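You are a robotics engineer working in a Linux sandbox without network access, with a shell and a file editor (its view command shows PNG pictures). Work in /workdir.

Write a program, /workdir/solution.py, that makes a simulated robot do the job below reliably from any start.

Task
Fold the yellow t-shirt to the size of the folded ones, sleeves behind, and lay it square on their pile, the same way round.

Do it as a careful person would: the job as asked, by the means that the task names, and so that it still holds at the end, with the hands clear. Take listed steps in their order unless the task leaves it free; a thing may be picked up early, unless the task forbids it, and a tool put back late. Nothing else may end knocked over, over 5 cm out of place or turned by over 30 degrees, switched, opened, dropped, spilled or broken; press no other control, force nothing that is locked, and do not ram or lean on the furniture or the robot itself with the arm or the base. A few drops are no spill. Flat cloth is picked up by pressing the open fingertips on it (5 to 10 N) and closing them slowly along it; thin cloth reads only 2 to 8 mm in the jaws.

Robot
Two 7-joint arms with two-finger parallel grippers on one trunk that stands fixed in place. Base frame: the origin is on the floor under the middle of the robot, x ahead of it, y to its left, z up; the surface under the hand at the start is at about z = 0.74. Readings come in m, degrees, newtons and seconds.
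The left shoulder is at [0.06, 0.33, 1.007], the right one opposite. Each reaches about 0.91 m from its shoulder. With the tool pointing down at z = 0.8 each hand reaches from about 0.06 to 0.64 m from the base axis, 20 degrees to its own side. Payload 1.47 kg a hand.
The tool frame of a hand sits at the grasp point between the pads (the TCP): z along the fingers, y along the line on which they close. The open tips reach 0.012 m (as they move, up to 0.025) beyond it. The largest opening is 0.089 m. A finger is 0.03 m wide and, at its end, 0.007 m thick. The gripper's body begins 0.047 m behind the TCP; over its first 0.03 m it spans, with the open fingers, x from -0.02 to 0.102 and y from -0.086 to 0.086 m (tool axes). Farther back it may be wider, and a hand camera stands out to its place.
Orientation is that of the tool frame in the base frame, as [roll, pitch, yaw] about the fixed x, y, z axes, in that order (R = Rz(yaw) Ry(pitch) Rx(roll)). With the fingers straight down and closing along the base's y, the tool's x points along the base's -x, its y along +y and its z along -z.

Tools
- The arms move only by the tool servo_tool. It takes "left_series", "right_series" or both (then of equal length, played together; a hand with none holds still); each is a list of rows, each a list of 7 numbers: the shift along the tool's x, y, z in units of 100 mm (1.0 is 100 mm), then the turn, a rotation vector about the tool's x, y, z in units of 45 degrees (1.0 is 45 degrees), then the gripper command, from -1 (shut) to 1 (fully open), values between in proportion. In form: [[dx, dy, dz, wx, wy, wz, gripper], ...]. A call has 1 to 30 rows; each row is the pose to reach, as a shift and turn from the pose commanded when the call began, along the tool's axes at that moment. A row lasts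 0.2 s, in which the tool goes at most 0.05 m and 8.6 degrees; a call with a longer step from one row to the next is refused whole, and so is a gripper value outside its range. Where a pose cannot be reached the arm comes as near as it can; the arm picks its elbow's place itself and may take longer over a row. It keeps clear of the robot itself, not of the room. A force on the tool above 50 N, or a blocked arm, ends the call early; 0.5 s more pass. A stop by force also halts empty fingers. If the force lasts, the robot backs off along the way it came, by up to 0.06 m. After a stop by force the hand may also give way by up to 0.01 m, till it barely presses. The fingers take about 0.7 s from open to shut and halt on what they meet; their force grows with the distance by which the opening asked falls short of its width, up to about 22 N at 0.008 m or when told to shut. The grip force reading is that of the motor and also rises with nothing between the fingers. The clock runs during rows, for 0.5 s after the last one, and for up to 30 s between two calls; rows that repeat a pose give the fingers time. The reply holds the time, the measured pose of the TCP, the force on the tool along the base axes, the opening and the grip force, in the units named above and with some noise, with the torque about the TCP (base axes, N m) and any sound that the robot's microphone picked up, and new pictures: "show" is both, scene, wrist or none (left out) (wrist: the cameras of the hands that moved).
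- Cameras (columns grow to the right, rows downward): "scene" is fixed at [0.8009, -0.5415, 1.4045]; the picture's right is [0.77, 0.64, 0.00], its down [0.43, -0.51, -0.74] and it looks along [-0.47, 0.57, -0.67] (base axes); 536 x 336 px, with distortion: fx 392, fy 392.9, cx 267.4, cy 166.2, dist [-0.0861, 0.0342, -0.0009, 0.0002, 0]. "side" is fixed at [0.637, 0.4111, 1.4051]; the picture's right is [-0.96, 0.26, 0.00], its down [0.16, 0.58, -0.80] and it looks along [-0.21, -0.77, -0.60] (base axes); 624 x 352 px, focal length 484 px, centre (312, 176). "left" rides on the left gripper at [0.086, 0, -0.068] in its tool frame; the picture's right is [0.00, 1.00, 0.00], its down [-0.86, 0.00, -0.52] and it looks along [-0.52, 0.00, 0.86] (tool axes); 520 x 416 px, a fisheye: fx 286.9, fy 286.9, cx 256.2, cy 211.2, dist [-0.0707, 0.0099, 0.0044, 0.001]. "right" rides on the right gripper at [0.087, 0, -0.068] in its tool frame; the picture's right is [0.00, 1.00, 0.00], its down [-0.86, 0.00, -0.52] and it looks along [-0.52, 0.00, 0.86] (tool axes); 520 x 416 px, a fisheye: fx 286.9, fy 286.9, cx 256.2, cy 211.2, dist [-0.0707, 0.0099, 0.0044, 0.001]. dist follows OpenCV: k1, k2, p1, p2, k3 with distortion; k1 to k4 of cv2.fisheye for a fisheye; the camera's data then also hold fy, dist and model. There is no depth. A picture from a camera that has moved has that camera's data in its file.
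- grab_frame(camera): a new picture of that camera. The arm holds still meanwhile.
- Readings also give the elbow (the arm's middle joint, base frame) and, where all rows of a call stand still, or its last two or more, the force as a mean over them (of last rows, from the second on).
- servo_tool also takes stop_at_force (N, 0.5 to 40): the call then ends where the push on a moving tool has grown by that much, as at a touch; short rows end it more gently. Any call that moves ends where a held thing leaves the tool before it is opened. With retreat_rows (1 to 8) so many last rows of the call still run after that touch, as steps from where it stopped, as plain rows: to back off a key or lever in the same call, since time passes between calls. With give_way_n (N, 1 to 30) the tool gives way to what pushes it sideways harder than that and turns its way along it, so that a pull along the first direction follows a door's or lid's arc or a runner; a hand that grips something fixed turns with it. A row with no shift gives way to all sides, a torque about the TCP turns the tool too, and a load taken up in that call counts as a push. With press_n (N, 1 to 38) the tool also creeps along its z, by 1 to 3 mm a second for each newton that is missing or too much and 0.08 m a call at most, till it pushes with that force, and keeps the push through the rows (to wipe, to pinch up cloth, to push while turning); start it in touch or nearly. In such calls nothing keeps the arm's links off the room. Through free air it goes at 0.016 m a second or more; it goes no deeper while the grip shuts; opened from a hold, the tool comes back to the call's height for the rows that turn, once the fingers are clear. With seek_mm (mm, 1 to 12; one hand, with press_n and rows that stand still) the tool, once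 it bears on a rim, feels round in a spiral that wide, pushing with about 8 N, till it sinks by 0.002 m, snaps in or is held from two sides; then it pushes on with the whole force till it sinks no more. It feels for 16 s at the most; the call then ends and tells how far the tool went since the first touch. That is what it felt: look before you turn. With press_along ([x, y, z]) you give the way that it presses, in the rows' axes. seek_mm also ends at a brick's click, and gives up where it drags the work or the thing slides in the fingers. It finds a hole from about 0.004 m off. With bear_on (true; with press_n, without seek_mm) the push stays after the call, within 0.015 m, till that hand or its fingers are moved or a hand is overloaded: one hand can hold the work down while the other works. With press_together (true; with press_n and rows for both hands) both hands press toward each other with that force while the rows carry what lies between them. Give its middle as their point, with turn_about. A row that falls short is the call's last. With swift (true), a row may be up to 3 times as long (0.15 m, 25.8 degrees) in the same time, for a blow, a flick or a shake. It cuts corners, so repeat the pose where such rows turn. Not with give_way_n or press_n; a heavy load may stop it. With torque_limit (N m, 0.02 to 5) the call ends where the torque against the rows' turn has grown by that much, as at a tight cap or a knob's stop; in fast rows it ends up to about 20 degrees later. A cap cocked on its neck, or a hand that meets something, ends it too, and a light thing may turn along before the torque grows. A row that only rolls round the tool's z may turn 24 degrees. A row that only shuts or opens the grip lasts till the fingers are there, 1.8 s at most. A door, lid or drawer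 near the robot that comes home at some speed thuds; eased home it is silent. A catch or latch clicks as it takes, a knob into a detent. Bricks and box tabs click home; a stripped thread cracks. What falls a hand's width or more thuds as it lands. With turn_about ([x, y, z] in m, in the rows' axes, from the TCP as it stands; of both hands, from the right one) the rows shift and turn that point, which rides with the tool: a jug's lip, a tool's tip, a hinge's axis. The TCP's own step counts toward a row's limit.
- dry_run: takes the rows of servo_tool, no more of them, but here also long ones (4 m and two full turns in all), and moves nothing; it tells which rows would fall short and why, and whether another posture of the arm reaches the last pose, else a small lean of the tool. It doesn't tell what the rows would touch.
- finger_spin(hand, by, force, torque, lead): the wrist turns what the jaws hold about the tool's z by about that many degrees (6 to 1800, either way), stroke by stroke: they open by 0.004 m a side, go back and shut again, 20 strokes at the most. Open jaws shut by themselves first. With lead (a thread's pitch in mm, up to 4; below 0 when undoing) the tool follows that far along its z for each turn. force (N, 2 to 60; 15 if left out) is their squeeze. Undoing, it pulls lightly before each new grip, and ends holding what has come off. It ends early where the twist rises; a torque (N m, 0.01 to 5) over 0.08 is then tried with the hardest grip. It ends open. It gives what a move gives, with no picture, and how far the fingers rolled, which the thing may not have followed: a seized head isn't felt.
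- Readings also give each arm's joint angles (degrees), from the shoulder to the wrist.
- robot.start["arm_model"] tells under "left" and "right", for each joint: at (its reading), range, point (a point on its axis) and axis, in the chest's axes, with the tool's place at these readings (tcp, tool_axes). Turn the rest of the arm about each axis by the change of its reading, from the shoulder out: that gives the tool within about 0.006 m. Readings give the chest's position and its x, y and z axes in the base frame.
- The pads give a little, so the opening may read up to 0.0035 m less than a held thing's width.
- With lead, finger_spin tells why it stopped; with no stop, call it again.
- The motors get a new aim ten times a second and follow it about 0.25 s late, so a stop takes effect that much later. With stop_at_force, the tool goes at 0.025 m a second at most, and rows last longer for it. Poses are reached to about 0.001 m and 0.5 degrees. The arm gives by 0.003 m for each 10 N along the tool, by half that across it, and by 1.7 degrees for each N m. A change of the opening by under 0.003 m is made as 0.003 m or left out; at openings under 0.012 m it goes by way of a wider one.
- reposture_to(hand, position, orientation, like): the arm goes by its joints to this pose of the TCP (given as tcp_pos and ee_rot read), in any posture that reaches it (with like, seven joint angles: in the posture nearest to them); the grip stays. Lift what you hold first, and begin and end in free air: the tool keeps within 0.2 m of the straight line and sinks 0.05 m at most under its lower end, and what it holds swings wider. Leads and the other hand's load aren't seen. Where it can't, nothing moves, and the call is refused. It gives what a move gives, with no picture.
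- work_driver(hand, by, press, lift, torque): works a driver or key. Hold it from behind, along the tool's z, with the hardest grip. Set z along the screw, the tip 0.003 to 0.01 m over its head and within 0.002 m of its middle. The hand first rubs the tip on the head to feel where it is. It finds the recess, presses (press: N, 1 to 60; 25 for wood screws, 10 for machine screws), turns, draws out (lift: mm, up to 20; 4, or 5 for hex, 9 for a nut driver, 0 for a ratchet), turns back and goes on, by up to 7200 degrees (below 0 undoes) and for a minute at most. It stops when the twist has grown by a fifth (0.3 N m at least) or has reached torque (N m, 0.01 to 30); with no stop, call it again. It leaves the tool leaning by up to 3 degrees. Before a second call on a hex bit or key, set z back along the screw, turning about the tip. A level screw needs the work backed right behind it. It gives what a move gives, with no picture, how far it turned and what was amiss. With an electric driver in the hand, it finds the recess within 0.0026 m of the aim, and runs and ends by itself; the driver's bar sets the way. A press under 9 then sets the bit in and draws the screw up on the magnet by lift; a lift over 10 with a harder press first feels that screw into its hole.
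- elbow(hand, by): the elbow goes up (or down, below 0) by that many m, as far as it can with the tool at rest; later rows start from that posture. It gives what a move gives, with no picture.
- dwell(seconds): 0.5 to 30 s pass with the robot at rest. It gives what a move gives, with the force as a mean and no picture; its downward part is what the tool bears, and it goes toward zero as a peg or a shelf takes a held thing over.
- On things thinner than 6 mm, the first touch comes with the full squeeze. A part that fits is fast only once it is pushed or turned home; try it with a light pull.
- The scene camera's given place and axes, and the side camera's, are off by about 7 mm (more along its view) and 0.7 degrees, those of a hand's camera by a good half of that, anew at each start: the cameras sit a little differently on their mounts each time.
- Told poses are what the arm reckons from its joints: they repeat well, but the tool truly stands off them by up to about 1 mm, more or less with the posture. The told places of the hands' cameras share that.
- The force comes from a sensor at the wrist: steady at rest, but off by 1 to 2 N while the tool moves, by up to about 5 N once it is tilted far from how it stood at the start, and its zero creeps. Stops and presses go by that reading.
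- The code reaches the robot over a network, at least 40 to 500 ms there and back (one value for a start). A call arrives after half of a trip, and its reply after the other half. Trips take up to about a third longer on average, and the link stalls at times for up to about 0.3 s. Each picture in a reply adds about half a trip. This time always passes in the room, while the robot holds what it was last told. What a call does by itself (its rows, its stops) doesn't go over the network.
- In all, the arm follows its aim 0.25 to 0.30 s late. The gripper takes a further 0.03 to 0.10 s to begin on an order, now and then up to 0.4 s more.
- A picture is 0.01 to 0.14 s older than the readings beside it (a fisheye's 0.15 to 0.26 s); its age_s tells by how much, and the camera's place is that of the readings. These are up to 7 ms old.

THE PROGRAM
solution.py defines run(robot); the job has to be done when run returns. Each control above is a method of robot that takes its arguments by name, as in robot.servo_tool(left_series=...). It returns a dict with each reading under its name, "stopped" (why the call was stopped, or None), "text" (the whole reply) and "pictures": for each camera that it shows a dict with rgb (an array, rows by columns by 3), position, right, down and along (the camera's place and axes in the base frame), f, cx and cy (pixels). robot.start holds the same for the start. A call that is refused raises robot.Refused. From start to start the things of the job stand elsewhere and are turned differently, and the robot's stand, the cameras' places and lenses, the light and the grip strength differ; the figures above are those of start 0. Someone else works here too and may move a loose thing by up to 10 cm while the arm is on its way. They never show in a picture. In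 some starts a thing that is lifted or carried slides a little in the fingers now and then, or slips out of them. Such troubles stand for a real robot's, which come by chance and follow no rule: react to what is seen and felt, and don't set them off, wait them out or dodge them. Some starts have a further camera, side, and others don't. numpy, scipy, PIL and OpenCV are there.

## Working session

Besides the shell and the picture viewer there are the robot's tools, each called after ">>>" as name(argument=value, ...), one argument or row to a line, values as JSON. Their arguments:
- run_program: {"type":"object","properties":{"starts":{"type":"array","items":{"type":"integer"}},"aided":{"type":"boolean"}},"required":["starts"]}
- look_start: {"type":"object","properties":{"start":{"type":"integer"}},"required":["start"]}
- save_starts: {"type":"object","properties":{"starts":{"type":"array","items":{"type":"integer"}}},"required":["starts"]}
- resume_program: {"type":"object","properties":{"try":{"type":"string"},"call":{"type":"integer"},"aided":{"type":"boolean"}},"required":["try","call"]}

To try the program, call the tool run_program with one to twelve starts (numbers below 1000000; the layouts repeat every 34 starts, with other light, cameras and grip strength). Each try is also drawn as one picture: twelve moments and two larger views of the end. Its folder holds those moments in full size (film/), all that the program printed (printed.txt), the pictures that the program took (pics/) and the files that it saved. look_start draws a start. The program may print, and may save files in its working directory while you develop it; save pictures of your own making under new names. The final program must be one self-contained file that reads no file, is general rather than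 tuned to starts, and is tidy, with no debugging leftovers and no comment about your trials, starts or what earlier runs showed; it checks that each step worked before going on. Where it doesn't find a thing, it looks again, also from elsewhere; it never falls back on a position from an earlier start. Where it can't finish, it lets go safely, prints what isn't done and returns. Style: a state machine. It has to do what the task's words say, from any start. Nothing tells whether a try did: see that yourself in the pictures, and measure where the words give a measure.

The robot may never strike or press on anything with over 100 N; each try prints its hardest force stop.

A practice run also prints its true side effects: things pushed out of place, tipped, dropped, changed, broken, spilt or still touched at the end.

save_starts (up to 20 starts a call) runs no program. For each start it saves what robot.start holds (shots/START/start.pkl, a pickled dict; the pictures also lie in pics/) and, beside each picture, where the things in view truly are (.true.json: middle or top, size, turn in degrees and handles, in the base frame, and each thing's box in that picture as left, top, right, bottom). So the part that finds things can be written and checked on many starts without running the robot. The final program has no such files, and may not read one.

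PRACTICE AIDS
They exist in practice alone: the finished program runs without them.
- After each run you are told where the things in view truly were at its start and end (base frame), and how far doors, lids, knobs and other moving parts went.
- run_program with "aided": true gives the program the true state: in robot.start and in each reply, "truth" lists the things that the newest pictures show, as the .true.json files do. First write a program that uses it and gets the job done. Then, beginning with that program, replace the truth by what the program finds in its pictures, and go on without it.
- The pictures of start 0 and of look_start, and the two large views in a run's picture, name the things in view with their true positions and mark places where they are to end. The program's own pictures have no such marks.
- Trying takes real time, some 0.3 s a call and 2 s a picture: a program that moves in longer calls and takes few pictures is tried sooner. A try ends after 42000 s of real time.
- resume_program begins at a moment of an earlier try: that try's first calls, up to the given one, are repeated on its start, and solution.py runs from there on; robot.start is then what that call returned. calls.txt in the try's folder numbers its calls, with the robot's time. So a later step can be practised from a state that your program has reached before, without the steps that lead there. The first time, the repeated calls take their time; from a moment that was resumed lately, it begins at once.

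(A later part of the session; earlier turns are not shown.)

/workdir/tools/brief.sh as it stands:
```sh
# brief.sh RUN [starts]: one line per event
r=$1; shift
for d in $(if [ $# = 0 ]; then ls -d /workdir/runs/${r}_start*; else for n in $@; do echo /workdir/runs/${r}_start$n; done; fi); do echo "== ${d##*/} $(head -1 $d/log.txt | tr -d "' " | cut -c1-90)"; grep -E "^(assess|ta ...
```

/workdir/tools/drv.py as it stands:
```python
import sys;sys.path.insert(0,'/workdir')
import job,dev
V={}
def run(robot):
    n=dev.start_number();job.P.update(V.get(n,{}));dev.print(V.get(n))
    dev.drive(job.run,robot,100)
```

```bash
cd /workdir && cat tools/dryall.py; sed -n 1,90p runs/009_start0/log.txt | cut -c1-220
```

```text
import sys,os,importlib,traceback;sys.path[:0]=['/workdir','/workdir/tools']
import core,dev,mock
def run(robot):
    k=dev.start_number();A=core.Arms(robot)
    for h in core.HANDS: A.reposture(h,core.parked(h))
    for n in range(k,34,12):
        os.environ['MOCK_START']=str(n);dev.print('=== start',n);sys.modules.pop('job',None)
        import job
        m=mock.Mock(n);m.real=A;dev.drive(job.run,m,20);dev.print('END',m.stage)
=== start 0
STATE survey
#1 [3.0|0] l(0.270,0.500,1.130) w88.8 F(0.0,0.0,0.0) j(0,0,0) r(0.379,-0.265,1.076) w88.8 F(0.0,0.0,0.0) j(0,0,0) 
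#2 [6.0|0] l(0.270,0.500,1.130) w88.8 F(0.0,0.0,0.0) j(0,0,0) r(0.270,-0.500,1.130) w88.8 F(0.0,0.0,0.0) j(0,0,0) 
#3 [7.7|0] l(0.444,0.320,1.196) w88.8 F(0.0,0.0,0.0) j(0,0,0) r(0.444,-0.320,1.196) w88.8 F(0.0,0.0,0.0) j(0,0,0) 
#4 [9.2|0] l(0.444,0.150,1.196) w88.8 F(0.0,0.0,0.0) j(0,0,0) r(0.444,-0.150,1.196) w88.8 F(0.0,0.0,0.0) j(0,0,0) 
#5 [11.1|3] l(0.614,0.362,1.135) w88.8 F(0.0,0.0,0.0) j(0,0,0) r(0.270,-0.500,1.130) w88.8 F(0.0,0.0,0.0) j(0,0,0) 
#6 [12.6|4] l(0.614,0.182,1.135) w88.8 F(0.0,0.0,0.0) j(0,0,0) 
pile [0.679  0.2622] 31.0 [0.222  0.1858] 0.8021
edge 0.364
STATE assess
#7 [14.5|6] l(0.270,0.500,1.130) w88.8 F(0.0,0.0,0.0) j(0,0,0) r(0.569,-0.174,1.159) w88.8 F(0.0,0.0,0.0) j(0,0,0) 
assess fit 0.3 [ 0.704 -0.106] -164 print False hem None area 0.0342
STATE spread
lay [ 0.409 -0.09 ] 0.0 0.42 {'left': 90, 'right': -270}
pinch {'left': ([0.611, -0.06], 31, 121, 0, 0), 'right': ([0.724, -0.253], -127, -217, 0, 0)}
#9 [16.6|10] l(0.611,-0.060,0.863) w49.9 F(0.0,0.0,0.0) j(0,0,0) r(0.724,-0.253,0.863) w49.9 F(0.0,0.0,0.0) j(0,0,0) 
#10 [18.1|11] l(0.611,-0.060,0.763) w49.9 F(0.0,0.0,4.4) j(0,0,0) r(0.724,-0.253,0.763) w49.9 F(0.0,0.0,4.6) j(0,0,0) 
#11 [20.2|12] l(0.611,-0.060,0.764) w6.0 F(0.0,0.0,5.7) j(0,0,0) r(0.724,-0.253,0.764) w6.0 F(0.0,0.0,5.8) j(0,0,0) 
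#12 [23.7|13] l(0.811,0.019,1.203) w6.0 F(0.0,0.0,0.0) j(0,0,0) r(0.813,-0.195,1.204) w6.0 F(0.0,0.0,0.0) j(0,0,0) 
#13 [25.2|13] l(0.812,0.058,1.203) w6.0 F(0.0,0.0,0.0) j(0,0,0) r(0.813,-0.234,1.203) w6.0 F(0.0,0.0,0.0) j(0,0,0) stopped: the force on the tool changed
taut 0.284
#14 [29.5|15] l(0.409,0.048,0.776) w6.0 F(0.0,0.0,0.0) j(0,0,0) r(0.409,-0.228,0.776) w6.0 F(0.0,0.0,0.0) j(0,0,0) 
#15 [31.2|15] l(0.369,0.048,0.877) w29.9 F(0.0,0.0,0.0) j(0,0,0) r(0.369,-0.228,0.876) w29.9 F(0.0,0.0,0.0) j(0,0,0) 
STATE assess
#16 [33.7|16] l(0.270,0.500,1.130) w88.8 F(0.0,0.0,0.0) j(0,0,0) r(0.539,-0.090,1.159) w88.8 F(0.0,0.0,0.0) j(0,0,0) 
assess fit 0.62 [ 0.681 -0.084] 169 print True hem (array([ 0.671, -0.092]), -191) area 0.0995
STATE lay_by_hem
lay [ 0.564 -0.015] -90.0 0.25 {'left': 180, 'right': -180}
pinch {'left': ([0.672, 0.043], 169, 259, 2, 4), 'right': ([0.626, -0.213], 169, -101, 0, 4)}
#18 [35.8|20] l(0.695,0.039,0.866) w43.9 F(0.0,0.0,0.0) j(0,0,0) r(0.649,-0.218,0.866) w43.9 F(0.0,0.0,0.0) j(0,0,0) 
#19 [37.3|21] l(0.695,0.040,0.766) w43.9 F(0.0,0.0,4.6) j(0,0,0) r(0.649,-0.218,0.765) w43.9 F(0.0,0.0,4.5) j(0,0,0) 
#20 [39.4|22] l(0.674,0.044,0.765) w6.0 F(0.0,0.0,6.4) j(0,0,0) r(0.628,-0.214,0.765) w6.0 F(0.0,0.0,6.4) j(0,0,0) 
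#21 [43.7|23] l(0.669,-0.250,1.203) w6.0 F(0.0,0.0,0.0) j(0,0,0) r(0.444,-0.265,1.204) w6.0 F(0.0,0.0,0.0) j(0,0,0) 
#22 [44.8|23] l(0.688,-0.250,1.202) w6.0 F(0.0,0.0,0.0) j(0,0,0) r(0.424,-0.265,1.204) w6.0 F(0.0,0.0,0.0) j(0,0,0) stopped: the force on the tool changed
taut 0.281
#23 [48.7|24] l(0.699,-0.014,0.777) w6.0 F(0.0,0.0,0.0) j(0,0,0) r(0.428,-0.015,0.776) w6.0 F(0.0,0.0,0.0) j(0,0,0) 
#24 [50.4|25] l(0.699,0.026,0.878) w29.9 F(0.0,0.0,0.0) j(0,0,0) r(0.428,0.025,0.876) w29.9 F(0.0,0.0,0.0) j(0,0,0) 
STATE assess
#25 [52.7|26] l(0.270,0.500,1.130) w88.8 F(0.0,0.0,0.0) j(0,0,0) r(0.494,-0.215,1.160) w88.8 F(0.0,0.0,0.0) j(0,0,0) 
assess fit 0.66 [ 0.716 -0.141] -180 print False hem (array([0.565, 0.013]), -90) area 0.0974
STATE lay_by_hem
lay [ 0.762 -0.054] 195.0 0.435 {'left': 105, 'right': -255}
pinch {'left': ([0.42, -0.009], -90, 180, 0, 4), 'right': ([0.71, -0.008], -90, -180, -8, 4)}
#27 [54.6|30] l(0.420,0.015,0.865) w43.9 F(0.0,0.0,0.0) j(0,0,0) r(0.707,0.015,0.867) w43.9 F(0.0,0.0,0.0) j(0,0,0) 
#28 [56.1|31] l(0.420,0.015,0.765) w43.9 F(0.0,0.0,4.4) j(0,0,0) r(0.707,0.016,0.767) w43.9 F(0.0,0.0,4.4) j(0,0,0) 
#29 [58.2|32] l(0.420,-0.007,0.765) w6.0 F(0.0,0.0,6.3) j(0,0,0) r(0.707,-0.006,0.766) w6.0 F(0.0,0.0,6.4) j(0,0,0) 
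#30 [62.3|33] l(0.307,-0.036,1.204) w6.0 F(0.0,0.0,0.0) j(0,0,0) r(0.377,-0.297,1.204) w6.0 F(0.0,0.0,0.0) j(0,0,0) 
#31 [63.2|33] l(0.304,-0.026,1.204) w6.0 F(0.0,0.0,0.0) j(0,0,0) r(0.379,-0.306,1.204) w6.0 F(0.0,0.0,0.0) j(0,0,0) stopped: the force on the tool changed
taut 0.29
#32 [67.7|34] l(0.726,0.083,0.777) w6.0 F(0.0,0.0,0.0) j(0,0,0) r(0.794,-0.190,0.777) w6.0 F(0.0,0.0,0.0) j(0,0,0) 
#33 [69.4|35] l(0.760,0.094,0.881) w29.9 F(0.0,0.0,0.0) j(0,0,0) r(0.829,-0.181,0.884) w29.9 F(0.0,0.0,0.0) j(0,0,0) 
STATE assess
#34 [71.7|36] l(0.270,0.500,1.130) w88.8 F(0.0,0.0,0.0) j(0,0,0) r(0.499,-0.106,1.159) w88.8 F(0.0,0.0,0.0) j(0,0,0) 
#35 [73.0|36] r(0.509,-0.100,1.219) w88.8 F(0.0,0.0,0.0) j(0,0,0) 
assess fit 1.0 [ 0.791 -0.046] -165 print False hem (array([ 0.791, -0.046]), -165) area 0.1452
STATE fold_side
#36 [74.3|37] r(0.513,-0.101,1.159) w88.8 F(0.0,0.0,0.0) j(0,0,0) 
#37 [75.6|38] r(0.511,-0.101,1.219) w88.8 F(0.0,0.0,0.0) j(0,0,0) 
strip [-0.003 -0.235] [0.434 0.235]
flap -1 0.323 0.235
fold 22
pinch {'left': ([0.425, 0.072], -75, 195, 0, 3)}
#39 [77.5|40] l(0.421,0.090,0.866) w35.9 F(0.0,0.0,0.0) j(0,0,0) r(0.270,-0.500,1.130) w88.8 F(0.0,0.0,0.0) j(0,0,0) 
#40 [79.0|41] l(0.420,0.090,0.765) w35.9 F(0.0,0.0,4.7) j(0,0,0) 
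#41 [81.1|42] l(0.425,0.073,0.764) w6.0 F(0.0,0.0,6.3) j(0,0,0) 
#42 [84.6|43] l(0.487,-0.164,0.780) w6.0 F(0.0,0.0,0.0) j(0,0,0) 
#43 [86.3|43] l(0.493,-0.197,0.884) w24.9 F(0.0,0.0,0.0) j(0,0,0) 
STATE fold_side
#44 [88.8|44] l(0.270,0.500,1.129) w88.8 F(0.0,0.0,0.0) j(0,0,0) r(0.513,-0.101,1.159) w88.8 F(0.0,0.0,0.0) j(0,0,0) 
#45 [90.1|45] r(0.522,-0.139,1.219) w88.8 F(0.0,0.0,0.0) j(0,0,0) 
strip [-0.003 -0.094] [0.434 0.235]
flap 1 0.324 0.235
fold 22
pinch {'right': ([0.532, -0.33], 105, -165, 0, 3)}
#47 [91.8|48] r(0.537,-0.349,0.866) w35.9 F(0.0,0.0,0.0) j(0,0,0) 
#48 [93.3|48] r(0.537,-0.349,0.765) w35.9 F(0.0,0.0,4.5) j(0,0,0) 
#49 [95.4|49] r(0.532,-0.332,0.764) w6.0 F(0.0,0.0,6.2) j(0,0,0) 
#50 [98.9|50] r(0.468,-0.091,0.779) w6.0 F(0.0,0.0,0.0) j(0,0,0) 
#51 [100.6|51] r(0.458,-0.054,0.886) w24.9 F(0.0,0.0,0.0) j(0,0,0) 
STATE fold_side
#52 [102.3|52] r(0.524,-0.139,1.159) w88.8 F(0.0,0.0,0.0) j(0,0,0) 
strip [-0.003 -0.094] [0.434 0.094]
STATE fold_hem
fold 22
pinch {'left': ([0.746, 0.012], -150, 300, 20, 4), 'right': ([0.782, -0.114], 165, -285, 18, -6)}
#54 [104.6|55] l(0.765,0.032,0.867) w49.9 F(0.0,0.0,0.0) j(0,0,0) r(0.802,-0.128,0.868) w49.9 F(0.0,0.0,0.0) j(0,0,0) 
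#55 [106.1|56] l(0.765,0.032,0.768) w49.9 F(0.0,0.0,4.4) j(0,0,0) r(0.802,-0.127,0.769) w49.9 F(0.0,0.0,4.4) j(0,0,0) 
#56 [108.2|57] l(0.743,0.020,0.768) w6.0 F(0.0,0.0,6.3) j(0,0,0) r(0.778,-0.121,0.768) w6.0 F(0.0,0.0,6.6) j(0,0,0) 
#57 [112.1|59] l(0.387,-0.075,0.788) w6.0 F(0.0,0.0,0.0) j(0,0,0) r(0.422,-0.215,0.786) w6.0 F(0.0,0.0,0.0) j(0,0,0) 
```

```bash
cd /workdir && cp tools/drv.py solution.py && cat runs/009_start*/log.txt | grep -E "^(===|TROUBLE|Trace|END|carry|TIME|The shirt|MOVE|[A-Za-z]*Error)|dry:" | cut -c1-200 | awk '/^===/{printf "\n%s ",$3; next}{printf "| %s ",$0}'
```

```text
0 | carry 0.071 0.069 25 [48. 51.] [16. 21.] | END placed 
12 | carry 0.141 0.03 25 [22. 29.] [26.  6.] | END placed 
24 | carry 0.126 0.038 25 [50. 52.] [20. 18.] | END placed 
1 | carry 0.141 0.03 25 [20. 31.] [21. 17.] | END placed 
13 | carry 0.111 0.047 25 [50. 50.] [26.  8.] | END placed 
25 | carry 0.142 0.03 25 [36. 39.] [32.  8.] | END placed 
10 | carry 0.141 0.03 25 [24. 39.] [16. 21.] | END placed 
22 | carry 0.141 0.03 25 [13. 22.] [25. 10.] | END placed 
11 | #60 dry: right hand would fall short: row 17 (row 17: joint 7 at its end (1 is at the shoulder); short by 0.03 m and 2.0 degrees; another posture of the arm reaches the last pose) | carry 0.143 0.03 5 [23. 30.] [15. 19.] | END placed 
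23 | MOVE right hand would fall short: row 2 (row 2: the arm would meet the robot's body; short by 0.007 m and 1.0 degrees; another posture of the arm reaches the last pose) | carry 0.131 0.036 25 [42. 56.] [18. 20.] | END placed 
2 | carry 0.141 0.03 25 [22. 28.] [19. 19.] | END placed 
14 | carry 0.141 0.03 25 [ 7. 18.] [26.  7.] | END placed 
26 | carry 0.141 0.03 25 [20. 21.] [26.  8.] | END placed 
3 | carry 0.141 0.03 25 [25. 28.] [27. -1.] | END placed 
15 | MOVE right hand would fall short: row 3, 4, 5, 6 (row 3: the arm would meet the robot's body; short by 0.01 m and 3.0 degrees; another posture of the arm reaches the last pose) | carry 0.141 0.03 25 [35. 53.] [17. 21.] | END placed 
27 | carry 0.141 0.03 25 [29. 37.] [16. 21.] | END placed 
4 | carry 0.141 0.03 25 [13. 16.] [27.  0.] | END placed 
16 | carry 0.141 0.03 25 [13. 21.] [24. 13.] | END placed 
28 | carry 0.141 0.03 25 [19. 23.] [26.  7.] | END placed 
5 | carry 0.141 0.03 25 [18. 30.] [23. 14.] | END placed 
17 | carry 0.141 0.03 25 [30. 42.] [25. 11.] | END placed 
29 | carry 0.141 0.03 25 [12. 23.] [17. 21.] | END placed 
6 | carry 0.141 0.03 25 [27. 30.] [27.  3.] | END placed 
18 | carry 0.073 0.069 25 [37. 64.] [15. 22.] | END placed 
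30 | carry 0.141 0.03 25 [4. 9.] [27. -1.] | END placed 
7 | carry 0.141 0.03 25 [22. 24.] [25.  9.] | END placed 
19 | carry 0.141 0.03 25 [38. 51.] [22. 15.] | END placed 
31 | carry 0.141 0.03 25 [ 5. 12.] [26.  6.] | END placed 
8 | carry 0.141 0.03 25 [ 3. 10.] [27.  3.] | END placed 
20 | carry 0.141 0.03 25 [11. 25.] [22. 15.] | END placed 
32 | carry -0.047 0.12 25 [31. 62.] [26. 34.] | END placed 
9 | carry 0.141 0.03 25 [24. 28.] [27.  3.] | END placed 
21 | #60 dry: right hand would fall short: row 17, 18 (row 17: the arm would meet the other arm; short by 0.032 m and 1.0 degrees; another posture of the arm reaches the last pose) | carry 0.143 0.03 5 [20. 29.] [12. 15.] | END placed 
33 | carry 0.041 0.085 25 [47. 57.] [29. 14.] | END placed 
```

```bash
cd /workdir && cat runs/009_start*/log.txt | grep -B4 -A2 -E "^MOVE" | cut -c1-260; cat runs/009_start*/log.txt | grep -E "^(===|pinch)" | awk '/^===/{printf "\n%s ",$3; n=0; next}{n++; if(n>=6) printf "| %s ",$0}' | sed "s/pinch //g;s/'left'/L/g;s/'right'/R/g" | cut -c1-230
```

```text
#52 [100.0|53] l(0.727,0.037,0.866) w49.9 F(0.0,0.0,0.0) j(0,0,0) r(0.727,-0.115,0.867) w49.9 F(0.0,0.0,0.0) j(0,0,0) 
#53 [101.5|54] l(0.727,0.037,0.766) w49.9 F(0.0,0.0,4.4) j(0,0,0) r(0.726,-0.115,0.767) w49.9 F(0.0,0.0,4.4) j(0,0,0) 
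#54 [103.6|55] l(0.702,0.037,0.767) w6.0 F(0.0,0.0,6.1) j(0,0,0) r(0.702,-0.116,0.766) w6.0 F(0.0,0.0,6.2) j(0,0,0) 
#55 [107.5|57] l(0.336,0.037,0.789) w6.0 F(0.0,0.0,0.0) j(0,0,0) r(0.337,-0.115,0.789) w6.0 F(0.0,0.0,0.0) j(0,0,0) 
MOVE right hand would fall short: row 2 (row 2: the arm would meet the robot's body; short by 0.007 m and 1.0 degrees; another posture of the arm reaches the last pose)
#56 [109.2|60] l(0.299,0.037,0.896) w24.9 F(0.0,0.0,0.0) j(0,0,0) r(0.299,-0.115,0.896) w24.9 F(0.0,0.0,0.0) j(0,0,0) 
STATE carry
--
#52 [100.8|80] l(0.722,0.018,0.867) w49.9 F(0.0,0.0,0.0) j(0,0,0) r(0.723,-0.135,0.867) w49.9 F(0.0,0.0,0.0) j(0,0,0) 
#53 [102.3|82] l(0.722,0.018,0.767) w49.9 F(0.0,0.0,4.6) j(0,0,0) r(0.723,-0.135,0.767) w49.9 F(0.0,0.0,4.6) j(0,0,0) 
#54 [104.4|83] l(0.698,0.013,0.767) w6.0 F(0.0,0.0,6.4) j(0,0,0) r(0.698,-0.136,0.766) w6.0 F(0.0,0.0,6.3) j(0,0,0) 
#55 [108.3|84] l(0.328,0.014,0.788) w6.0 F(0.0,0.0,0.0) j(0,0,0) r(0.328,-0.134,0.789) w6.0 F(0.0,0.0,0.0) j(0,0,0) 
MOVE right hand would fall short: row 3, 4, 5, 6 (row 3: the arm would meet the robot's body; short by 0.01 m and 3.0 degrees; another posture of the arm reaches the last pose)
#56 [110.0|87] l(0.290,0.014,0.896) w24.9 F(0.0,0.0,0.0) j(0,0,0) r(0.291,-0.133,0.896) w24.9 F(0.0,0.0,0.0) j(0,0,0) 
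STATE carry

0 | {L: ([0.746, 0.012], -150, 300, 20, 4), R: ([0.782, -0.114], 165, -285, 18, -6)} | {L: ([0.54, -0.041], -165, 285, 10, 6), R: ([0.576, -0.175], -165, -255, 10, 6)} 
12 | {L: ([0.749, 0.007], -150, 300, 20, 2), R: ([0.746, -0.126], 165, -285, 16, 2)} | {L: ([0.532, 0.008], -180, 270, 10, 6), R: ([0.533, -0.128], -180, -270, 10, 6)} 
24 | {L: ([0.757, 0.033], -140, 310, 18, 4), R: ([0.78, -0.095], 160, -290, 20, -4)} | {L: ([0.545, -0.001], -170, 280, 10, 6), R: ([0.569, -0.138], -170, -260, 10, 6)} 
1 | {L: ([0.701, -0.077], -150, 300, 18, 4), R: ([0.696, -0.212], 180, -270, 10, 4)} | {L: ([0.487, -0.071], 180, 270, 10, 6), R: ([0.484, -0.209], 180, -270, 10, 6)} 
13 | {L: ([0.753, 0.065], -150, 300, 18, 4), R: ([0.754, -0.066], 150, -300, 18, 4)} | {L: ([0.538, 0.068], 180, 270, 10, 6), R: ([0.537, -0.07], 180, -270, 10, 6)} 
25 | {L: ([0.702, 0.072], 180, 270, 14, 4), R: ([0.701, -0.07], 180, -270, 14, 4)} | {L: ([0.491, 0.068], 180, 270, 10, 6), R: ([0.49, -0.07], 180, -270, 10, 6)} 
10 | {L: ([0.706, -0.062], -150, 300, 18, 4), R: ([0.701, -0.2], -180, -270, 10, 4)} | {L: ([0.488, -0.06], -180, 270, 10, 6), R: ([0.491, -0.198], -180, -270, 10, 6)} 
22 | {L: ([0.701, -0.055], -150, 300, 16, 4), R: ([0.696, -0.19], 180, -270, 10, 4)} | {L: ([0.487, -0.051], 180, 270, 10, 6), R: ([0.486, -0.187], 180, -270, 10, 6)} 
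11 | {L: ([0.697, 0.072], 180, 270, 10, 4), R: ([0.696, -0.07], 180, -270, 10, 4)} | {L: ([0.487, 0.068], 180, 270, 10, 6), R: ([0.486, -0.068], 180, -270, 10, 6)} 
23 | {L: ([0.701, 0.031], 180, 270, 16, 2), R: ([0.7, -0.111], 180, -270, 10, 4)} | {L: ([0.489, 0.028], 180, 270, 10, 6), R: ([0.49, -0.11], 180, -270, 10, 6)} 
2 | {L: ([0.709, -0.057], -150, 300, 18, 4), R: ([0.746, -0.184], 165, -285, 16, 4)} | {L: ([0.504, -0.112], -165, 285, 10, 6), R: ([0.54, -0.245], -165, -255, 10, 6)} 
14 | {L: ([0.696, 0.012], -180, 270, 16, 2), R: ([0.697, -0.13], -180, -270, 10, 4)} | {L: ([0.485, 0.009], -180, 270, 10, 6), R: ([0.486, -0.129], -180, -270, 10, 6)} 
26 | {L: ([0.691, -0.088], -150, 300, 18, 4), R: ([0.727, -0.219], 180, -270, 10, 4)} | {L: ([0.486, -0.142], -165, 285, 10, 6), R: ([0.522, -0.275], -165, -255, 10, 6)} 
3 | {L: ([0.697, 0.072], 180, 270, 10, 4), R: ([0.696, -0.072], 180, -270, 10, 4)} | {L: ([0.485, 0.068], 180, 270, 10, 6), R: ([0.484, -0.068], 180, -270, 10, 6)} 
15 | {L: ([0.698, 0.006], -165, 285, 14, 4), R: ([0.696, -0.132], 180, -270, 10, 4)} | {L: ([0.487, 0.008], 180, 270, 10, 6), R: ([0.486, -0.128], 180, -270, 10, 6)} 
27 | {L: ([0.74, 0.001], -150, 300, 20, 4), R: ([0.777, -0.125], 165, -285, 18, -4)} | {L: ([0.535, -0.052], -165, 285, 10, 6), R: ([0.571, -0.185], -165, -255, 10, 6)} 
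4 | {L: ([0.727, -0.036], -145, 305, 18, 4), R: ([0.735, -0.169], 170, -280, 14, 4)} | {L: ([0.512, -0.051], -175, 275, 10, 6), R: ([0.524, -0.188], -175, -265, 10, 6)} 
16 | {L: ([0.69, -0.095], -145, 305, 16, 4), R: ([0.699, -0.232], -175, -265, 10, 4)} | {L: ([0.477, -0.11], -175, 275, 10, 6), R: ([0.489, -0.247], -175, -265, 10, 6)} 
28 | {L: ([0.738, -0.005], -155, 295, 20, 2), R: ([0.765, -0.136], 160, -290, 16, 0)} | {L: ([0.53, -0.041], -170, 280, 10, 6), R: ([0.553, -0.178], -170, -260, 10, 6)} 
5 | {L: ([0.701, -0.042], -165, 285, 18, 2), R: ([0.7, -0.18], 180, -270, 10, 4)} | {L: ([0.489, -0.042], 180, 270, 10, 6), R: ([0.488, -0.178], 180, -270, 10, 6)} 
17 | {L: ([0.696, 0.07], -180, 270, 10, 4), R: ([0.697, -0.072], -180, -270, 10, 4)} | {L: ([0.485, 0.068], -180, 270, 10, 6), R: ([0.486, -0.07], -180, -270, 10, 6)} 
29 | {L: ([0.68, -0.098], -150, 300, 16, 4), R: ([0.715, -0.233], -165, -255, 10, 4)} | {L: ([0.475, -0.151], -165, 285, 10, 6), R: ([0.511, -0.285], -165, -255, 10, 6)} 
6 | {L: ([0.762, 0.054], -145, 305, 20, 4), R: ([0.774, -0.076], 155, -295, 20, -2)} | {L: ([0.548, 0.039], -175, 275, 10, 6), R: ([0.56, -0.099], -175, -265, 10, 6)} 
18 | {L: ([0.697, 0.071], 180, 270, 10, 4), R: ([0.696, -0.071], 180, -270, 10, 4)} | {L: ([0.486, 0.068], 180, 270, 10, 6), R: ([0.485, -0.068], 180, -270, 10, 6)} 
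30 | {L: ([0.653, -0.135], -165, 285, 20, 4), R: ([0.691, -0.273], -165, -255, 10, 4)} | {L: ([0.45, -0.192], -165, 285, 10, 6), R: ([0.487, -0.326], -165, -255, 10, 6)} 
7 | {L: ([0.699, -0.087], -150, 300, 20, 4), R: ([0.694, -0.222], 180, -270, 10, 4)} | {L: ([0.485, -0.082], 180, 270, 10, 6), R: ([0.484, -0.218], 180, -270, 10, 6)} 
19 | {L: ([0.762, 0.044], -145, 305, 20, 4), R: ([0.774, -0.086], 155, -295, 18, -2)} | {L: ([0.547, 0.029], -175, 275, 10, 6), R: ([0.561, -0.108], -175, -265, 10, 6)} 
31 | {L: ([0.679, -0.117], -150, 300, 18, 4), R: ([0.675, -0.252], 180, -270, 10, 4)} | {L: ([0.465, -0.112], 180, 270, 10, 6), R: ([0.464, -0.25], 180, -270, 10, 6)} 
8 | {L: ([0.679, -0.116], -150, 300, 18, 4), R: ([0.675, -0.251], 180, -270, 10, 4)} | {L: ([0.466, -0.112], 180, 270, 10, 6), R: ([0.465, -0.25], 180, -270, 10, 6)} 
20 | {L: ([0.697, -0.052], -165, 285, 18, 2), R: ([0.696, -0.19], 180, -270, 10, 4)} | {L: ([0.485, -0.05], 180, 270, 10, 6), R: ([0.484, -0.188], 180, -270, 10, 6)} 
32 | {L: ([0.753, 0.064], -150, 300, 18, 4), R: ([0.753, -0.067], 150, -300, 18, 4)} | {L: ([0.537, 0.069], 180, 270, 10, 6), R: ([0.536, -0.069], 180, -270, 10, 6)} 
9 | {L: ([0.765, 0.046], -145, 305, 20, 2), R: ([0.774, -0.086], 155, -295, 16, -4)} | {L: ([0.549, 0.03], -175, 275, 10, 6), R: ([0.56, -0.109], -175, -265, 10, 6)} 
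21 | {L: ([0.697, 0.07], 180, 270, 10, 4), R: ([0.696, -0.072], 180, -270, 10, 4)} | {L: ([0.486, 0.068], 180, 270, 10, 6), R: ([0.486, -0.068], 180, -270, 10, 6)} 
33 | {L: ([0.752, 0.065], -150, 300, 18, 4), R: ([0.753, -0.064], 150, -300, 18, 4)} | {L: ([0.536, 0.068], -180, 270, 10, 6), R: ([0.537, -0.07], -180, -270, 10, 6)} 
```

```bash
cd /workdir; cat solution.py
```

```text
import sys;sys.path.insert(0,'/workdir')
import job,dev
V={}
def run(robot):
    n=dev.start_number();job.P.update(V.get(n,{}));dev.print(V.get(n))
    dev.drive(job.run,robot,100)
```

>>> run_program(
  starts=[0,1,6,14,17,18,23,26,27,30,32,33],
  aided=true,
)

```text
start 0: the program ran to its end; ended at 246 s after 93 calls; force stops 0; side effects: wash tee is still touched; picture: runs/010_start0/film.png
truly, at the start (base frame, m): yellow t-shirt middle [0.635, -0.174, 0.766], its own corners (two of the hem, then the upper outer ends) [[0.653, -0.18, 0.741], [0.618, -0.123, 0.741], [0.596, -0.088, 0.745], [0.703, -0.246, 0.741]], the middle of its top edge [0.633, -0.059, 0.741], 24% lying open; folded teal t-shirt middle [0.679, 0.262, 0.792], turned -59.0 degrees
truly, at the end (base frame, m): yellow t-shirt middle [0.55, -0.153, 0.751], its own corners (two of the hem, then the upper outer ends) [[0.425, -0.02, 0.745], [0.71, -0.018, 0.766], [0.724, -0.251, 0.741], [0.4, -0.246, 0.764]], the middle of its top edge [0.539, -0.261, 0.743], 57% lying open; folded blue t-shirt middle [0.681, 0.255, 0.75], turned -63.0 degrees; folded cream t-shirt middle [0.672, 0.257, 0.771], turned -60.0 degrees; folded teal t-shirt middle [0.673, 0.263, 0.792], turned -62.0 degrees

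start 1: the program ran to its end; ended at 282 s after 119 calls; force stops 0; side effects: none; picture: runs/010_start1/film.png
truly, at the start (base frame, m): yellow t-shirt middle [0.471, -0.211, 0.766], its own corners (two of the hem, then the upper outer ends) [[0.488, -0.219, 0.741], [0.459, -0.159, 0.741], [0.441, -0.121, 0.745], [0.53, -0.29, 0.741]], the middle of its top edge [0.481, -0.096, 0.741], 24% lying open; folded teal t-shirt middle [0.505, 0.253, 0.792], turned -72.0 degrees; folded cream t-shirt middle [0.504, 0.252, 0.771], turned -71.0 degrees; folded blue t-shirt middle [0.512, 0.251, 0.75], turned -73.0 degrees; caddy stopper middle [0.43, -0.66, 0.75], turned -90.0 degrees
truly, at the end (base frame, m): yellow t-shirt middle [0.406, -0.128, 0.754], its own corners (two of the hem, then the upper outer ends) [[0.292, -0.072, 0.756], [0.313, -0.173, 0.746], [0.395, -0.08, 0.758], [0.417, -0.13, 0.758]], the middle of its top edge [0.291, -0.137, 0.742], 28% lying open; porcelain jug middle [0.326, -0.737, 0.774], turned -130.0 degrees; caddy stopper middle [0.43, -0.66, 0.75], turned -90.0 degrees

start 6: the program ran to its end; ended at 288 s after 105 calls; force stops 0; side effects: wash tee is still touched; picture: runs/010_start6/film.png
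truly, at the start (base frame, m): yellow t-shirt middle [0.614, -0.045, 0.766], its own corners (two of the hem, then the upper outer ends) [[0.63, -0.056, 0.741], [0.611, 0.008, 0.741], [0.598, 0.048, 0.745], [0.66, -0.133, 0.741]], the middle of its top edge [0.642, 0.066, 0.741], 24% lying open; folded teal t-shirt middle [0.58, 0.321, 0.792], turned -105.0 degrees; folded cream t-shirt middle [0.577, 0.316, 0.771], turned -104.0 degrees; folded blue t-shirt middle [0.582, 0.311, 0.75], turned -107.0 degrees
truly, at the end (base frame, m): yellow t-shirt middle [0.47, -0.042, 0.751], its own corners (two of the hem, then the upper outer ends) [[0.619, -0.154, 0.742], [0.496, -0.2, 0.751], [0.571, -0.093, 0.747], [0.545, 0.123, 0.757]], the middle of its top edge [0.439, 0.128, 0.753], 39% lying open; folded blue t-shirt middle [0.582, 0.311, 0.75], turned -107.0 degrees; folded cream t-shirt middle [0.577, 0.316, 0.771], turned -104.0 degrees; folded teal t-shirt middle [0.58, 0.321, 0.792], turned -105.0 degrees; caddy stopper middle [0.58, -0.51, 0.75], turned -90.0 degrees; porcelain jug middle [0.476, -0.587, 0.774], turned -130.0 degrees; small tea cup middle [0.585, -0.59, 0.758], turned -90.0 degrees

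start 14: the program ran to its end; ended at 213 s after 81 calls; force stops 0; side effects: none; picture: runs/010_start14/film.png
truly, at the start (base frame, m): yellow t-shirt middle [0.458, -0.028, 0.766], its own corners (two of the hem, then the upper outer ends) [[0.474, -0.038, 0.741], [0.452, 0.025, 0.741], [0.438, 0.065, 0.745], [0.508, -0.113, 0.741]], the middle of its top edge [0.481, 0.084, 0.741], 24% lying open; folded teal t-shirt middle [0.405, 0.321, 0.792], turned -96.0 degrees; folded cream t-shirt middle [0.404, 0.317, 0.771], turned -95.0 degrees; folded blue t-shirt middle [0.409, 0.309, 0.75], turned -98.0 degrees; caddy stopper middle [0.43, -0.56, 0.75], turned -90.0 degrees; bamboo tongs middle [0.53, -0.61, 0.748], turned -102.0 degrees; leaflet middle [0.739, -0.565, 0.873], turned -90.0 degrees; small tea cup middle [0.435, -0.64, 0.758], turned -90.0 degrees
truly, at the end (base frame, m): yellow t-shirt middle [0.379, 0.319, 0.82], its own corners (two of the hem, then the upper outer ends) [[0.443, 0.378, 0.815], [0.409, 0.251, 0.804], [0.398, 0.281, 0.809], [0.422, 0.367, 0.815]], the middle of its top edge [0.518, 0.295, 0.804], 31% lying open; porcelain jug middle [0.326, -0.637, 0.774], turned -130.0 degrees; folded teal t-shirt middle [0.405, 0.321, 0.792], turned -96.0 degrees; caddy stopper middle [0.43, -0.56, 0.75], turned -90.0 degrees; folded cream t-shirt middle [0.404, 0.317, 0.771], turned -95.0 degrees; small tea caddy middle [0.32, -0.725, 0.77], turned -90.0 degrees; small tea cup middle [0.435, -0.64, 0.758], turned -90.0 degrees; folded blue t-shirt middle [0.409, 0.309, 0.75], turned -98.0 degrees

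start 17: the program ran to its end; ended at 315 s after 136 calls; force stops 0; side effects: none; picture: runs/010_start17/film.png
truly, at the start (base frame, m): yellow t-shirt middle [0.479, 0.076, 0.766], its own corners (two of the hem, then the upper outer ends) [[0.497, 0.068, 0.741], [0.466, 0.127, 0.741], [0.445, 0.164, 0.745], [0.542, -0.001, 0.741]], the middle of its top edge [0.484, 0.19, 0.741], 24% lying open; folded teal t-shirt middle [0.518, 0.372, 0.792], turned -88.0 degrees; folded cream t-shirt middle [0.519, 0.374, 0.771], turned -86.0 degrees; folded blue t-shirt middle [0.525, 0.367, 0.75], turned -89.0 degrees; caddy stopper middle [0.43, -0.46, 0.75], turned -90.0 degrees; bamboo tongs middle [0.53, -0.51, 0.748], turned -102.0 degrees
truly, at the end (base frame, m): yellow t-shirt middle [0.514, 0.374, 0.819], its own corners (two of the hem, then the upper outer ends) [[0.564, 0.48, 0.808], [0.582, 0.305, 0.816], [0.57, 0.379, 0.831], [0.542, 0.371, 0.819]], the middle of its top edge [0.636, 0.395, 0.798], 31% lying open; porcelain jug middle [0.326, -0.537, 0.774], turned -130.0 degrees; small tea caddy middle [0.32, -0.625, 0.77], turned -90.0 degrees; small tea cup middle [0.435, -0.54, 0.758], turned -90.0 degrees; caddy stopper middle [0.43, -0.46, 0.75], turned -90.0 degrees; small tea cup middle [0.42, -0.625, 0.758], turned -90.0 degrees; folded teal t-shirt middle [0.517, 0.372, 0.792], turned -88.0 degrees

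start 18: the program ran to its end; ended at 202 s after 78 calls; force stops 0; side effects: none; picture: runs/010_start18/film.png
truly, at the start (base frame, m): yellow t-shirt middle [0.526, 0.084, 0.766], its own corners (two of the hem, then the upper outer ends) [[0.545, 0.081, 0.741], [0.5, 0.13, 0.741], [0.471, 0.161, 0.745], [0.606, 0.025, 0.741]], the middle of its top edge [0.503, 0.196, 0.741], 24% lying open; folded teal t-shirt middle [0.517, 0.413, 0.792], turned -56.0 degrees; folded cream t-shirt middle [0.515, 0.408, 0.771], turned -55.0 degrees; folded blue t-shirt middle [0.524, 0.407, 0.75], turned -58.0 degrees
truly, at the end (base frame, m): yellow t-shirt middle [0.508, 0.403, 0.818], its own corners (two of the hem, then the upper outer ends) [[0.518, 0.504, 0.804], [0.589, 0.383, 0.804], [0.509, 0.447, 0.812], [0.512, 0.419, 0.815]], the middle of its top edge [0.608, 0.471, 0.804], 28% lying open; porcelain jug middle [0.326, -0.537, 0.774], turned -130.0 degrees; small tea caddy middle [0.32, -0.625, 0.77], turned -90.0 degrees; small tea cup middle [0.435, -0.54, 0.758], turned -90.0 degrees; caddy stopper middle [0.43, -0.46, 0.75], turned -90.0 degrees; small tea cup middle [0.42, -0.625, 0.758], turned -90.0 degrees; folded teal t-shirt middle [0.517, 0.413, 0.792], turned -56.0 degrees; folded cream t-shirt middle [0.515, 0.408, 0.771], turned -55.0 degrees

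start 23: the program ran to its end; ended at 214 s after 96 calls; force stops 0; side effects: none; picture: runs/010_start23/film.png
truly, at the start (base frame, m): yellow t-shirt middle [0.497, 0.008, 0.766], its own corners (two of the hem, then the upper outer ends) [[0.512, -0.004, 0.741], [0.495, 0.061, 0.741], [0.484, 0.102, 0.745], [0.54, -0.081, 0.741]], the middle of its top edge [0.528, 0.118, 0.741], 24% lying open; folded teal t-shirt middle [0.555, 0.325, 0.792], turned -64.0 degrees; folded cream t-shirt middle [0.554, 0.32, 0.771], turned -63.0 degrees; folded blue t-shirt middle [0.562, 0.318, 0.75], turned -66.0 degrees; caddy stopper middle [0.48, -0.51, 0.75], turned -90.0 degrees
truly, at the end (base frame, m): yellow t-shirt middle [0.548, 0.324, 0.817], its own corners (two of the hem, then the upper outer ends) [[0.633, 0.433, 0.807], [0.656, 0.314, 0.808], [0.59, 0.291, 0.827], [0.543, 0.366, 0.811]], the middle of its top edge [0.639, 0.374, 0.808], 26% lying open; porcelain jug middle [0.376, -0.587, 0.774], turned -130.0 degrees; small tea caddy middle [0.37, -0.675, 0.77], turned -90.0 degrees; caddy stopper middle [0.48, -0.51, 0.75], turned -90.0 degrees; small tea cup middle [0.485, -0.59, 0.758], turned -90.0 degrees

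start 26: the program ran to its end; ended at 93 s after 35 calls; force stops 0; side effects: none; picture: runs/010_start26/film.png
truly, at the start (base frame, m): yellow t-shirt middle [0.653, -0.248, 0.766], its own corners (two of the hem, then the upper outer ends) [[0.67, -0.255, 0.741], [0.64, -0.196, 0.741], [0.621, -0.158, 0.745], [0.714, -0.325, 0.741]], the middle of its top edge [0.66, -0.133, 0.741], 24% lying open; folded teal t-shirt middle [0.602, 0.14, 0.792], turned -94.0 degrees; folded cream t-shirt middle [0.6, 0.138, 0.771], turned -93.0 degrees; folded blue t-shirt middle [0.606, 0.13, 0.75], turned -96.0 degrees
truly, at the end (base frame, m): yellow t-shirt middle [0.443, -0.23, 0.747], its own corners (two of the hem, then the upper outer ends) [[0.36, -0.508, 0.745], [0.601, -0.351, 0.742], [0.522, -0.02, 0.744], [0.551, -0.265, 0.741]], the middle of its top edge [0.426, -0.052, 0.742], 55% lying open

start 27: the program ran to its end; ended at 97 s after 34 calls; force stops 0; side effects: none; picture: runs/010_start27/film.png
truly, at the start (base frame, m): yellow t-shirt middle [0.608, -0.149, 0.766], its own corners (two of the hem, then the upper outer ends) [[0.623, -0.161, 0.741], [0.611, -0.095, 0.741], [0.603, -0.054, 0.745], [0.645, -0.24, 0.741]], the middle of its top edge [0.648, -0.041, 0.741], 24% lying open; folded teal t-shirt middle [0.57, 0.205, 0.792], turned -59.0 degrees; folded cream t-shirt middle [0.568, 0.2, 0.771], turned -57.0 degrees; folded blue t-shirt middle [0.577, 0.199, 0.75], turned -60.0 degrees; caddy stopper middle [0.58, -0.61, 0.75], turned -90.0 degrees
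truly, at the end (base frame, m): yellow t-shirt middle [0.477, -0.201, 0.748], its own corners (two of the hem, then the upper outer ends) [[0.402, -0.478, 0.748], [0.639, -0.333, 0.743], [0.558, 0.009, 0.743], [0.577, -0.201, 0.741]], the middle of its top edge [0.385, -0.033, 0.742], 55% lying open

start 30: the program ran to its end; ended at 209 s after 90 calls; force stops 0; side effects: none; picture: runs/010_start30/film.png
truly, at the start (base frame, m): yellow t-shirt middle [0.655, -0.3, 0.766], its own corners (two of the hem, then the upper outer ends) [[0.672, -0.308, 0.741], [0.645, -0.247, 0.741], [0.627, -0.209, 0.745], [0.713, -0.38, 0.741]], the middle of its top edge [0.667, -0.185, 0.741], 24% lying open; folded teal t-shirt middle [0.519, 0.107, 0.792], turned -114.0 degrees; folded cream t-shirt middle [0.516, 0.109, 0.771], turned -112.0 degrees; folded blue t-shirt middle [0.519, 0.104, 0.75], turned -115.0 degrees
truly, at the end (base frame, m): yellow t-shirt middle [0.513, 0.114, 0.817], its own corners (two of the hem, then the upper outer ends) [[0.658, 0.152, 0.8], [0.555, -0.01, 0.812], [0.538, 0.126, 0.807], [0.552, 0.135, 0.814]], the middle of its top edge [0.603, 0.057, 0.816], 29% lying open

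start 32: the program ran to its end; ended at 185 s after 83 calls; force stops 0; side effects: none; picture: runs/010_start32/film.png
truly, at the start (base frame, m): yellow t-shirt middle [0.611, 0.149, 0.766], its own corners (two of the hem, then the upper outer ends) [[0.626, 0.137, 0.741], [0.611, 0.202, 0.741], [0.6, 0.243, 0.745], [0.653, 0.059, 0.741]], the middle of its top edge [0.644, 0.259, 0.741], 24% lying open; folded teal t-shirt middle [0.586, 0.507, 0.792], turned -62.0 degrees; folded cream t-shirt middle [0.584, 0.502, 0.771], turned -60.0 degrees
truly, at the end (base frame, m): yellow t-shirt middle [0.52, 0.467, 0.826], its own corners (two of the hem, then the upper outer ends) [[0.527, 0.555, 0.804], [0.559, 0.412, 0.806], [0.532, 0.428, 0.816], [0.532, 0.499, 0.833]], the middle of its top edge [0.599, 0.5, 0.804], 18% lying open; porcelain jug middle [0.376, -0.487, 0.774], turned -130.0 degrees; small tea caddy middle [0.37, -0.575, 0.77], turned -90.0 degrees; small tea cup middle [0.47, -0.575, 0.758], turned -90.0 degrees; small tea cup middle [0.485, -0.49, 0.758], turned -90.0 degrees; caddy stopper middle [0.48, -0.41, 0.75], turned -90.0 degrees

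start 33: the program ran to its end; ended at 301 s after 116 calls; force stops 0; side effects: none; picture: runs/010_start33/film.png
truly, at the start (base frame, m): yellow t-shirt middle [0.55, 0.085, 0.766], its own corners (two of the hem, then the upper outer ends) [[0.564, 0.072, 0.741], [0.556, 0.138, 0.741], [0.55, 0.18, 0.745], [0.581, -0.008, 0.741]], the middle of its top edge [0.596, 0.191, 0.741], 24% lying open; folded teal t-shirt middle [0.668, 0.39, 0.792], turned -91.0 degrees; caddy stopper middle [0.53, -0.46, 0.75], turned -90.0 degrees; folded cream t-shirt middle [0.668, 0.39, 0.771], turned -90.0 degrees; folded blue t-shirt middle [0.673, 0.382, 0.75], turned -93.0 degrees; porcelain jug middle [0.426, -0.537, 0.774], turned -130.0 degrees
truly, at the end (base frame, m): yellow t-shirt middle [0.559, -0.002, 0.748], its own corners (two of the hem, then the upper outer ends) [[0.786, 0.084, 0.745], [0.749, -0.153, 0.751], [0.482, -0.05, 0.766], [0.462, 0.034, 0.768]], the middle of its top edge [0.359, -0.003, 0.742], 58% lying open; folded teal t-shirt middle [0.668, 0.39, 0.792], turned -91.0 degrees; folded cream t-shirt middle [0.668, 0.39, 0.771], turned -90.0 degrees; folded blue t-shirt middle [0.673, 0.382, 0.75], turned -93.0 degrees
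```

```bash
cd /workdir && bash tools/brief.sh 010
```

```text
== 010_start0 None
A .3 [.701 -.112] -164 False a .0344|taut .274|A .65 [.699 -.127] 160 True a .0967|taut .472|A .39 [.569 .084] -105 False a .0846|taut .471|A .37 [.484 -.351] 101 False a .061|taut .497|A .28 [.576 -.287] 118 False a .0488|taut .465|A .43 [.483 -.005] -138 False a .0428|taut .426|A .41 [.526 -.291] 128 False a .0536|taut .304|A .83 [.787 -.058] -167 True a .129|taut .303|A .45 [.391 -.096] -8 False a .0884|TIME UP|
== 010_start1 None
A .31 [.547 -.149] -171 False a .0346|taut .267|A .54 [.252 -.057] -4 True a .0862|taut .256|A .44 [.402 -.322] 76 False a .0857|taut .5|A .55 [.434 -.035] -107 False a .1023|taut .474|A .71 [.421 -.348] 91 False a .1044|taut .321|A .92 [.716 -.145] -180 True a .1398|taut .321|A .56 [.463 -.329] 85 False a .1089|taut .318|A .97 [.719 -.132] -180 False a .1444|strip [-.006 -.211] [.435 .241]|strip [-.011 -.107] [.434 .241]|strip [-.011 -.108] [.434 .15]|strip [-.012 -.108] [.436 .09]|TIME UP|
== 010_start14 None
A .3 [.538 .027] -177 False a .0351|taut .291|A .67 [.615 -.033] 163 True a .1095|taut .32|A .55 [.465 .161] -85 False a .1111|taut .32|A .86 [.713 -.06] 180 False a .1379|strip [-.005 -.198] [.444 .198]|strip [-.013 -.108] [.442 .198]|strip [-.014 -.106] [.44 .146]|strip [-.011 -.105] [.443 .102]|packet [.226 .216] [.208 -.106] [.434 .11]|result [-.027 -.031] [.008 .007] (4.1, ([.26, .22]))|
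== 010_start17 None
A .3 [.548 .141] -168 False a .034|taut .281|A .33 [.199 .019] 2 True a .0869|taut .284|A .45 [.452 -.172] 80 False a .097|TROUBLE lay_by_hem: the shirt slipped from the fingers|A .38 [.564 .143] -100 True a .0543|taut .327|A .65 [.473 .185] -84 True a .112|taut .318|A .92 [.722 .01] -180 True a .1368|taut .317|A .6 [.464 .239] -82 False a .1128|taut .313|A .95 [.722 .006] 182 False a .1354|strip [-.005 -.207] [.433 .191]|strip [-.02 -.122] [.432 .199]|strip [-.016 -.107] [.433 .2]|strip [-.017 -.109] [.434 .162]|strip [-.016 -.107] [.433 .109]|packet [.226 .218] [.204 -.107] [.43 .111]|result [.004 -.021] [.021 .021] (2.7, ([.238, .225]))|
== 010_start18 None
A .3 [.581 .162] -154 False a .0344|taut .266|A .37 [.149 .028] -9 True a .0835|taut .273|A .51 [.487 .228] -85 False a .1024|taut .344|A .91 [.717 .03] -175 False a .1423|strip [-.003 -.205] [.435 .242]|strip [.001 -.151] [.436 .241]|strip [-.01 -.099] [.435 .243]|strip [-.007 -.099] [.435 .102]|packet [.218 .207] [.212 -.095] [.43 .111]|result [-.003 -.014] [.012 .007] (-1.2, ([.237, .204]))|
== 010_start23 None
A .3 [.581 .053] -181 False a .0337|taut .269|A .47 [.234 -.002] -1 True a .081|taut .461|A .68 [.433 -.246] 120 True a .0923|taut .31|A .67 [.473 .122] -83 False a .1095|taut .316|A .9 [.725 -.05] -178 False a .1379|strip [-.007 -.19] [.441 .2]|strip [-.001 -.145] [.44 .2]|strip [-.005 -.085] [.44 .2]|strip [-.005 -.087] [.44 .146]|strip [-.006 -.087] [.44 .095]|packet [.216 .182] [.223 -.086] [.439 .096]|result [.003 .003] [.007 .012] (4.8, ([.233, .193]))|
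== 010_start26 None
A .31 [.738 -.191] -170 False a .0359|taut .274|A .41 [.274 -.124] -8 True a .0856|taut .491|A .51 [.509 -.42] 121 True a .0844|TROUBLE lay_by_hem: the arms cannot take the shirt up by these corners|A .51 [.51 -.421] 121 True a .0853|TROUBLE lay_by_hem: the arms cannot take the shirt up by these corners|A .51 [.509 -.421] 121 True a .0851|TROUBLE lay_by_hem: the arms cannot take the shirt up by these corners|A .51 [.509 -.421] 121 True a .0851|TROUBLE lay_by_hem: the arms cannot take the shirt up by these corners|A .51 [.509 -.421] 121 True a .0851|TROUBLE lay_by_hem: the arms cannot take the shirt up by these corners|A .51 [.509 -.421] 121 True a .0851|TROUBLE lay_by_hem: the arms cannot take the shirt up by these corners|A .51 [.509 -.421] 121 True a .0852|TROUBLE lay_by_hem: the arms cannot take the shirt up by these corners|A .51 [.51 -.421] 121 True a .0852|TROUBLE lay_by_hem: the arms cannot take the shirt up by these corners|A .51 [.509 -.421] 121 True a .0852|The shirt is not folded on the pile: the step lay_by_hem did not work.|
== 010_start27 None
A .3 [.698 -.108] -186 False a .033|taut .258|A .34 [.336 -.138] -3 True a .0802|taut .456|A .57 [.525 -.397] 119 True a .0765|TROUBLE lay_by_hem: the arms cannot take the shirt up by these corners|A .58 [.527 -.398] 119 True a .077|TROUBLE lay_by_hem: the arms cannot take the shirt up by these corners|A .57 [.527 -.398] 119 True a .077|TROUBLE lay_by_hem: the arms cannot take the shirt up by these corners|A .58 [.525 -.399] 118 True a .077|TROUBLE lay_by_hem: the arms cannot take the shirt up by these corners|A .58 [.527 -.398] 119 True a .077|TROUBLE lay_by_hem: the arms cannot take the shirt up by these corners|A .58 [.526 -.398] 119 True a .077|TROUBLE lay_by_hem: the arms cannot take the shirt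 up by these corners|A .57 [.526 -.398] 119 True a .077|TROUBLE lay_by_hem: the arms cannot take the shirt up by these corners|A .57 [.526 -.398] 119 True a .0768|TROUBLE lay_by_hem: the arms cannot take the shirt up by these corners|A .58 [.526 -.398] 119 True a .077|The shirt is not folded on the pile: the step lay_by_hem did not work.|
== 010_start30 None
A .31 [.732 -.244] -172 False a .0351|taut .287|A .67 [.666 -.272] 164 True a .1021|taut .295|A .36 [.418 -.211] -7 False a .0641|taut .307|A .76 [.73 -.171] -162 False a .1255|taut .316|A .89 [.725 -.18] -164 False a .1303|strip [-.008 -.21] [.424 .225]|strip [-.006 -.157] [.425 .225]|strip [-.006 -.101] [.426 .226]|strip [-.012 -.102] [.423 .107]|packet [.222 .209] [.215 -.105] [.437 .105]|result [.004 -.021] [-.001 .029] (1.2, ([.216, .233]))|
== 010_start32 None
A .3 [.694 .194] -183 False a .0343|taut .271|A .65 [.61 -.057] 159 True a .1006|taut .309|A .7 [.491 .066] -90 False a .118|taut .318|A .97 [.728 .051] -180 False a .142|strip [-.008 -.214] [.439 .206]|strip [-.014 -.096] [.44 .205]|strip [-.014 -.094] [.439 .148]|strip [-.014 -.096] [.439 .091]|packet [.222 .187] [.219 -.093] [.441 .094]|result [-.042 -.007] [-.086 .001] (146.4, ([.207, .203]))|
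== 010_start33 None
A .3 [.637 .115] 171 False a .0343|taut .273|A .49 [.28 .014] 0 True a .0922|taut .289|A .46 [.482 -.327] 81 False a .1056|taut .295|A .81 [.783 -.] 181 False a .1291|strip [-.001 -.209] [.442 .189]|strip [.002 -.162] [.439 .199]|strip [-.003 -.115] [.438 .191]|TROUBLE fold_side: a hand did not arrive|strip [.05 -.205] [.367 .135]|A .52 [.606 -.099] 111 False a .0725|taut .378|A .85 [.681 .037] -182 False a .1163|strip [-. -.155] [.37 .241]|strip [.002 -.146] [.37 .242]|TROUBLE fold_side: a hand did not arrive|strip [.05 -.272] [.375 .162]|A .64 [.572 .181] -153 False a .0843|taut .314|A .95 [.784 .002] -179 False a .1373|strip [-.003 -.206] [.433 .192]|strip [-.011 -.111] [.435 .202]|TIME UP|
== 010_start6 None
A .3 [.697 .] -179 False a .0349|taut .274|A .64 [.712 -.039] 162 True a .0975|taut .306|A .61 [.721 -.137] -180 False a .0986|taut .314|A .99 [.789 -.014] -176 False a .141|strip [-.005 -.21] [.441 .2]|strip [-.014 -.099] [.433 .201]|strip [-.012 -.099] [.436 .141]|strip [-.012 -.1] [.434 .103]|packet [.233 .223] [.204 -.105] [.431 .118]|A .41 [.472 -.145] 82 False a .0444|taut .257|A .43 [.314 .032] -4 False a .0307|taut .196|A .47 [.464 .114] -90 True a .044|taut .347|TIME UP|
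```

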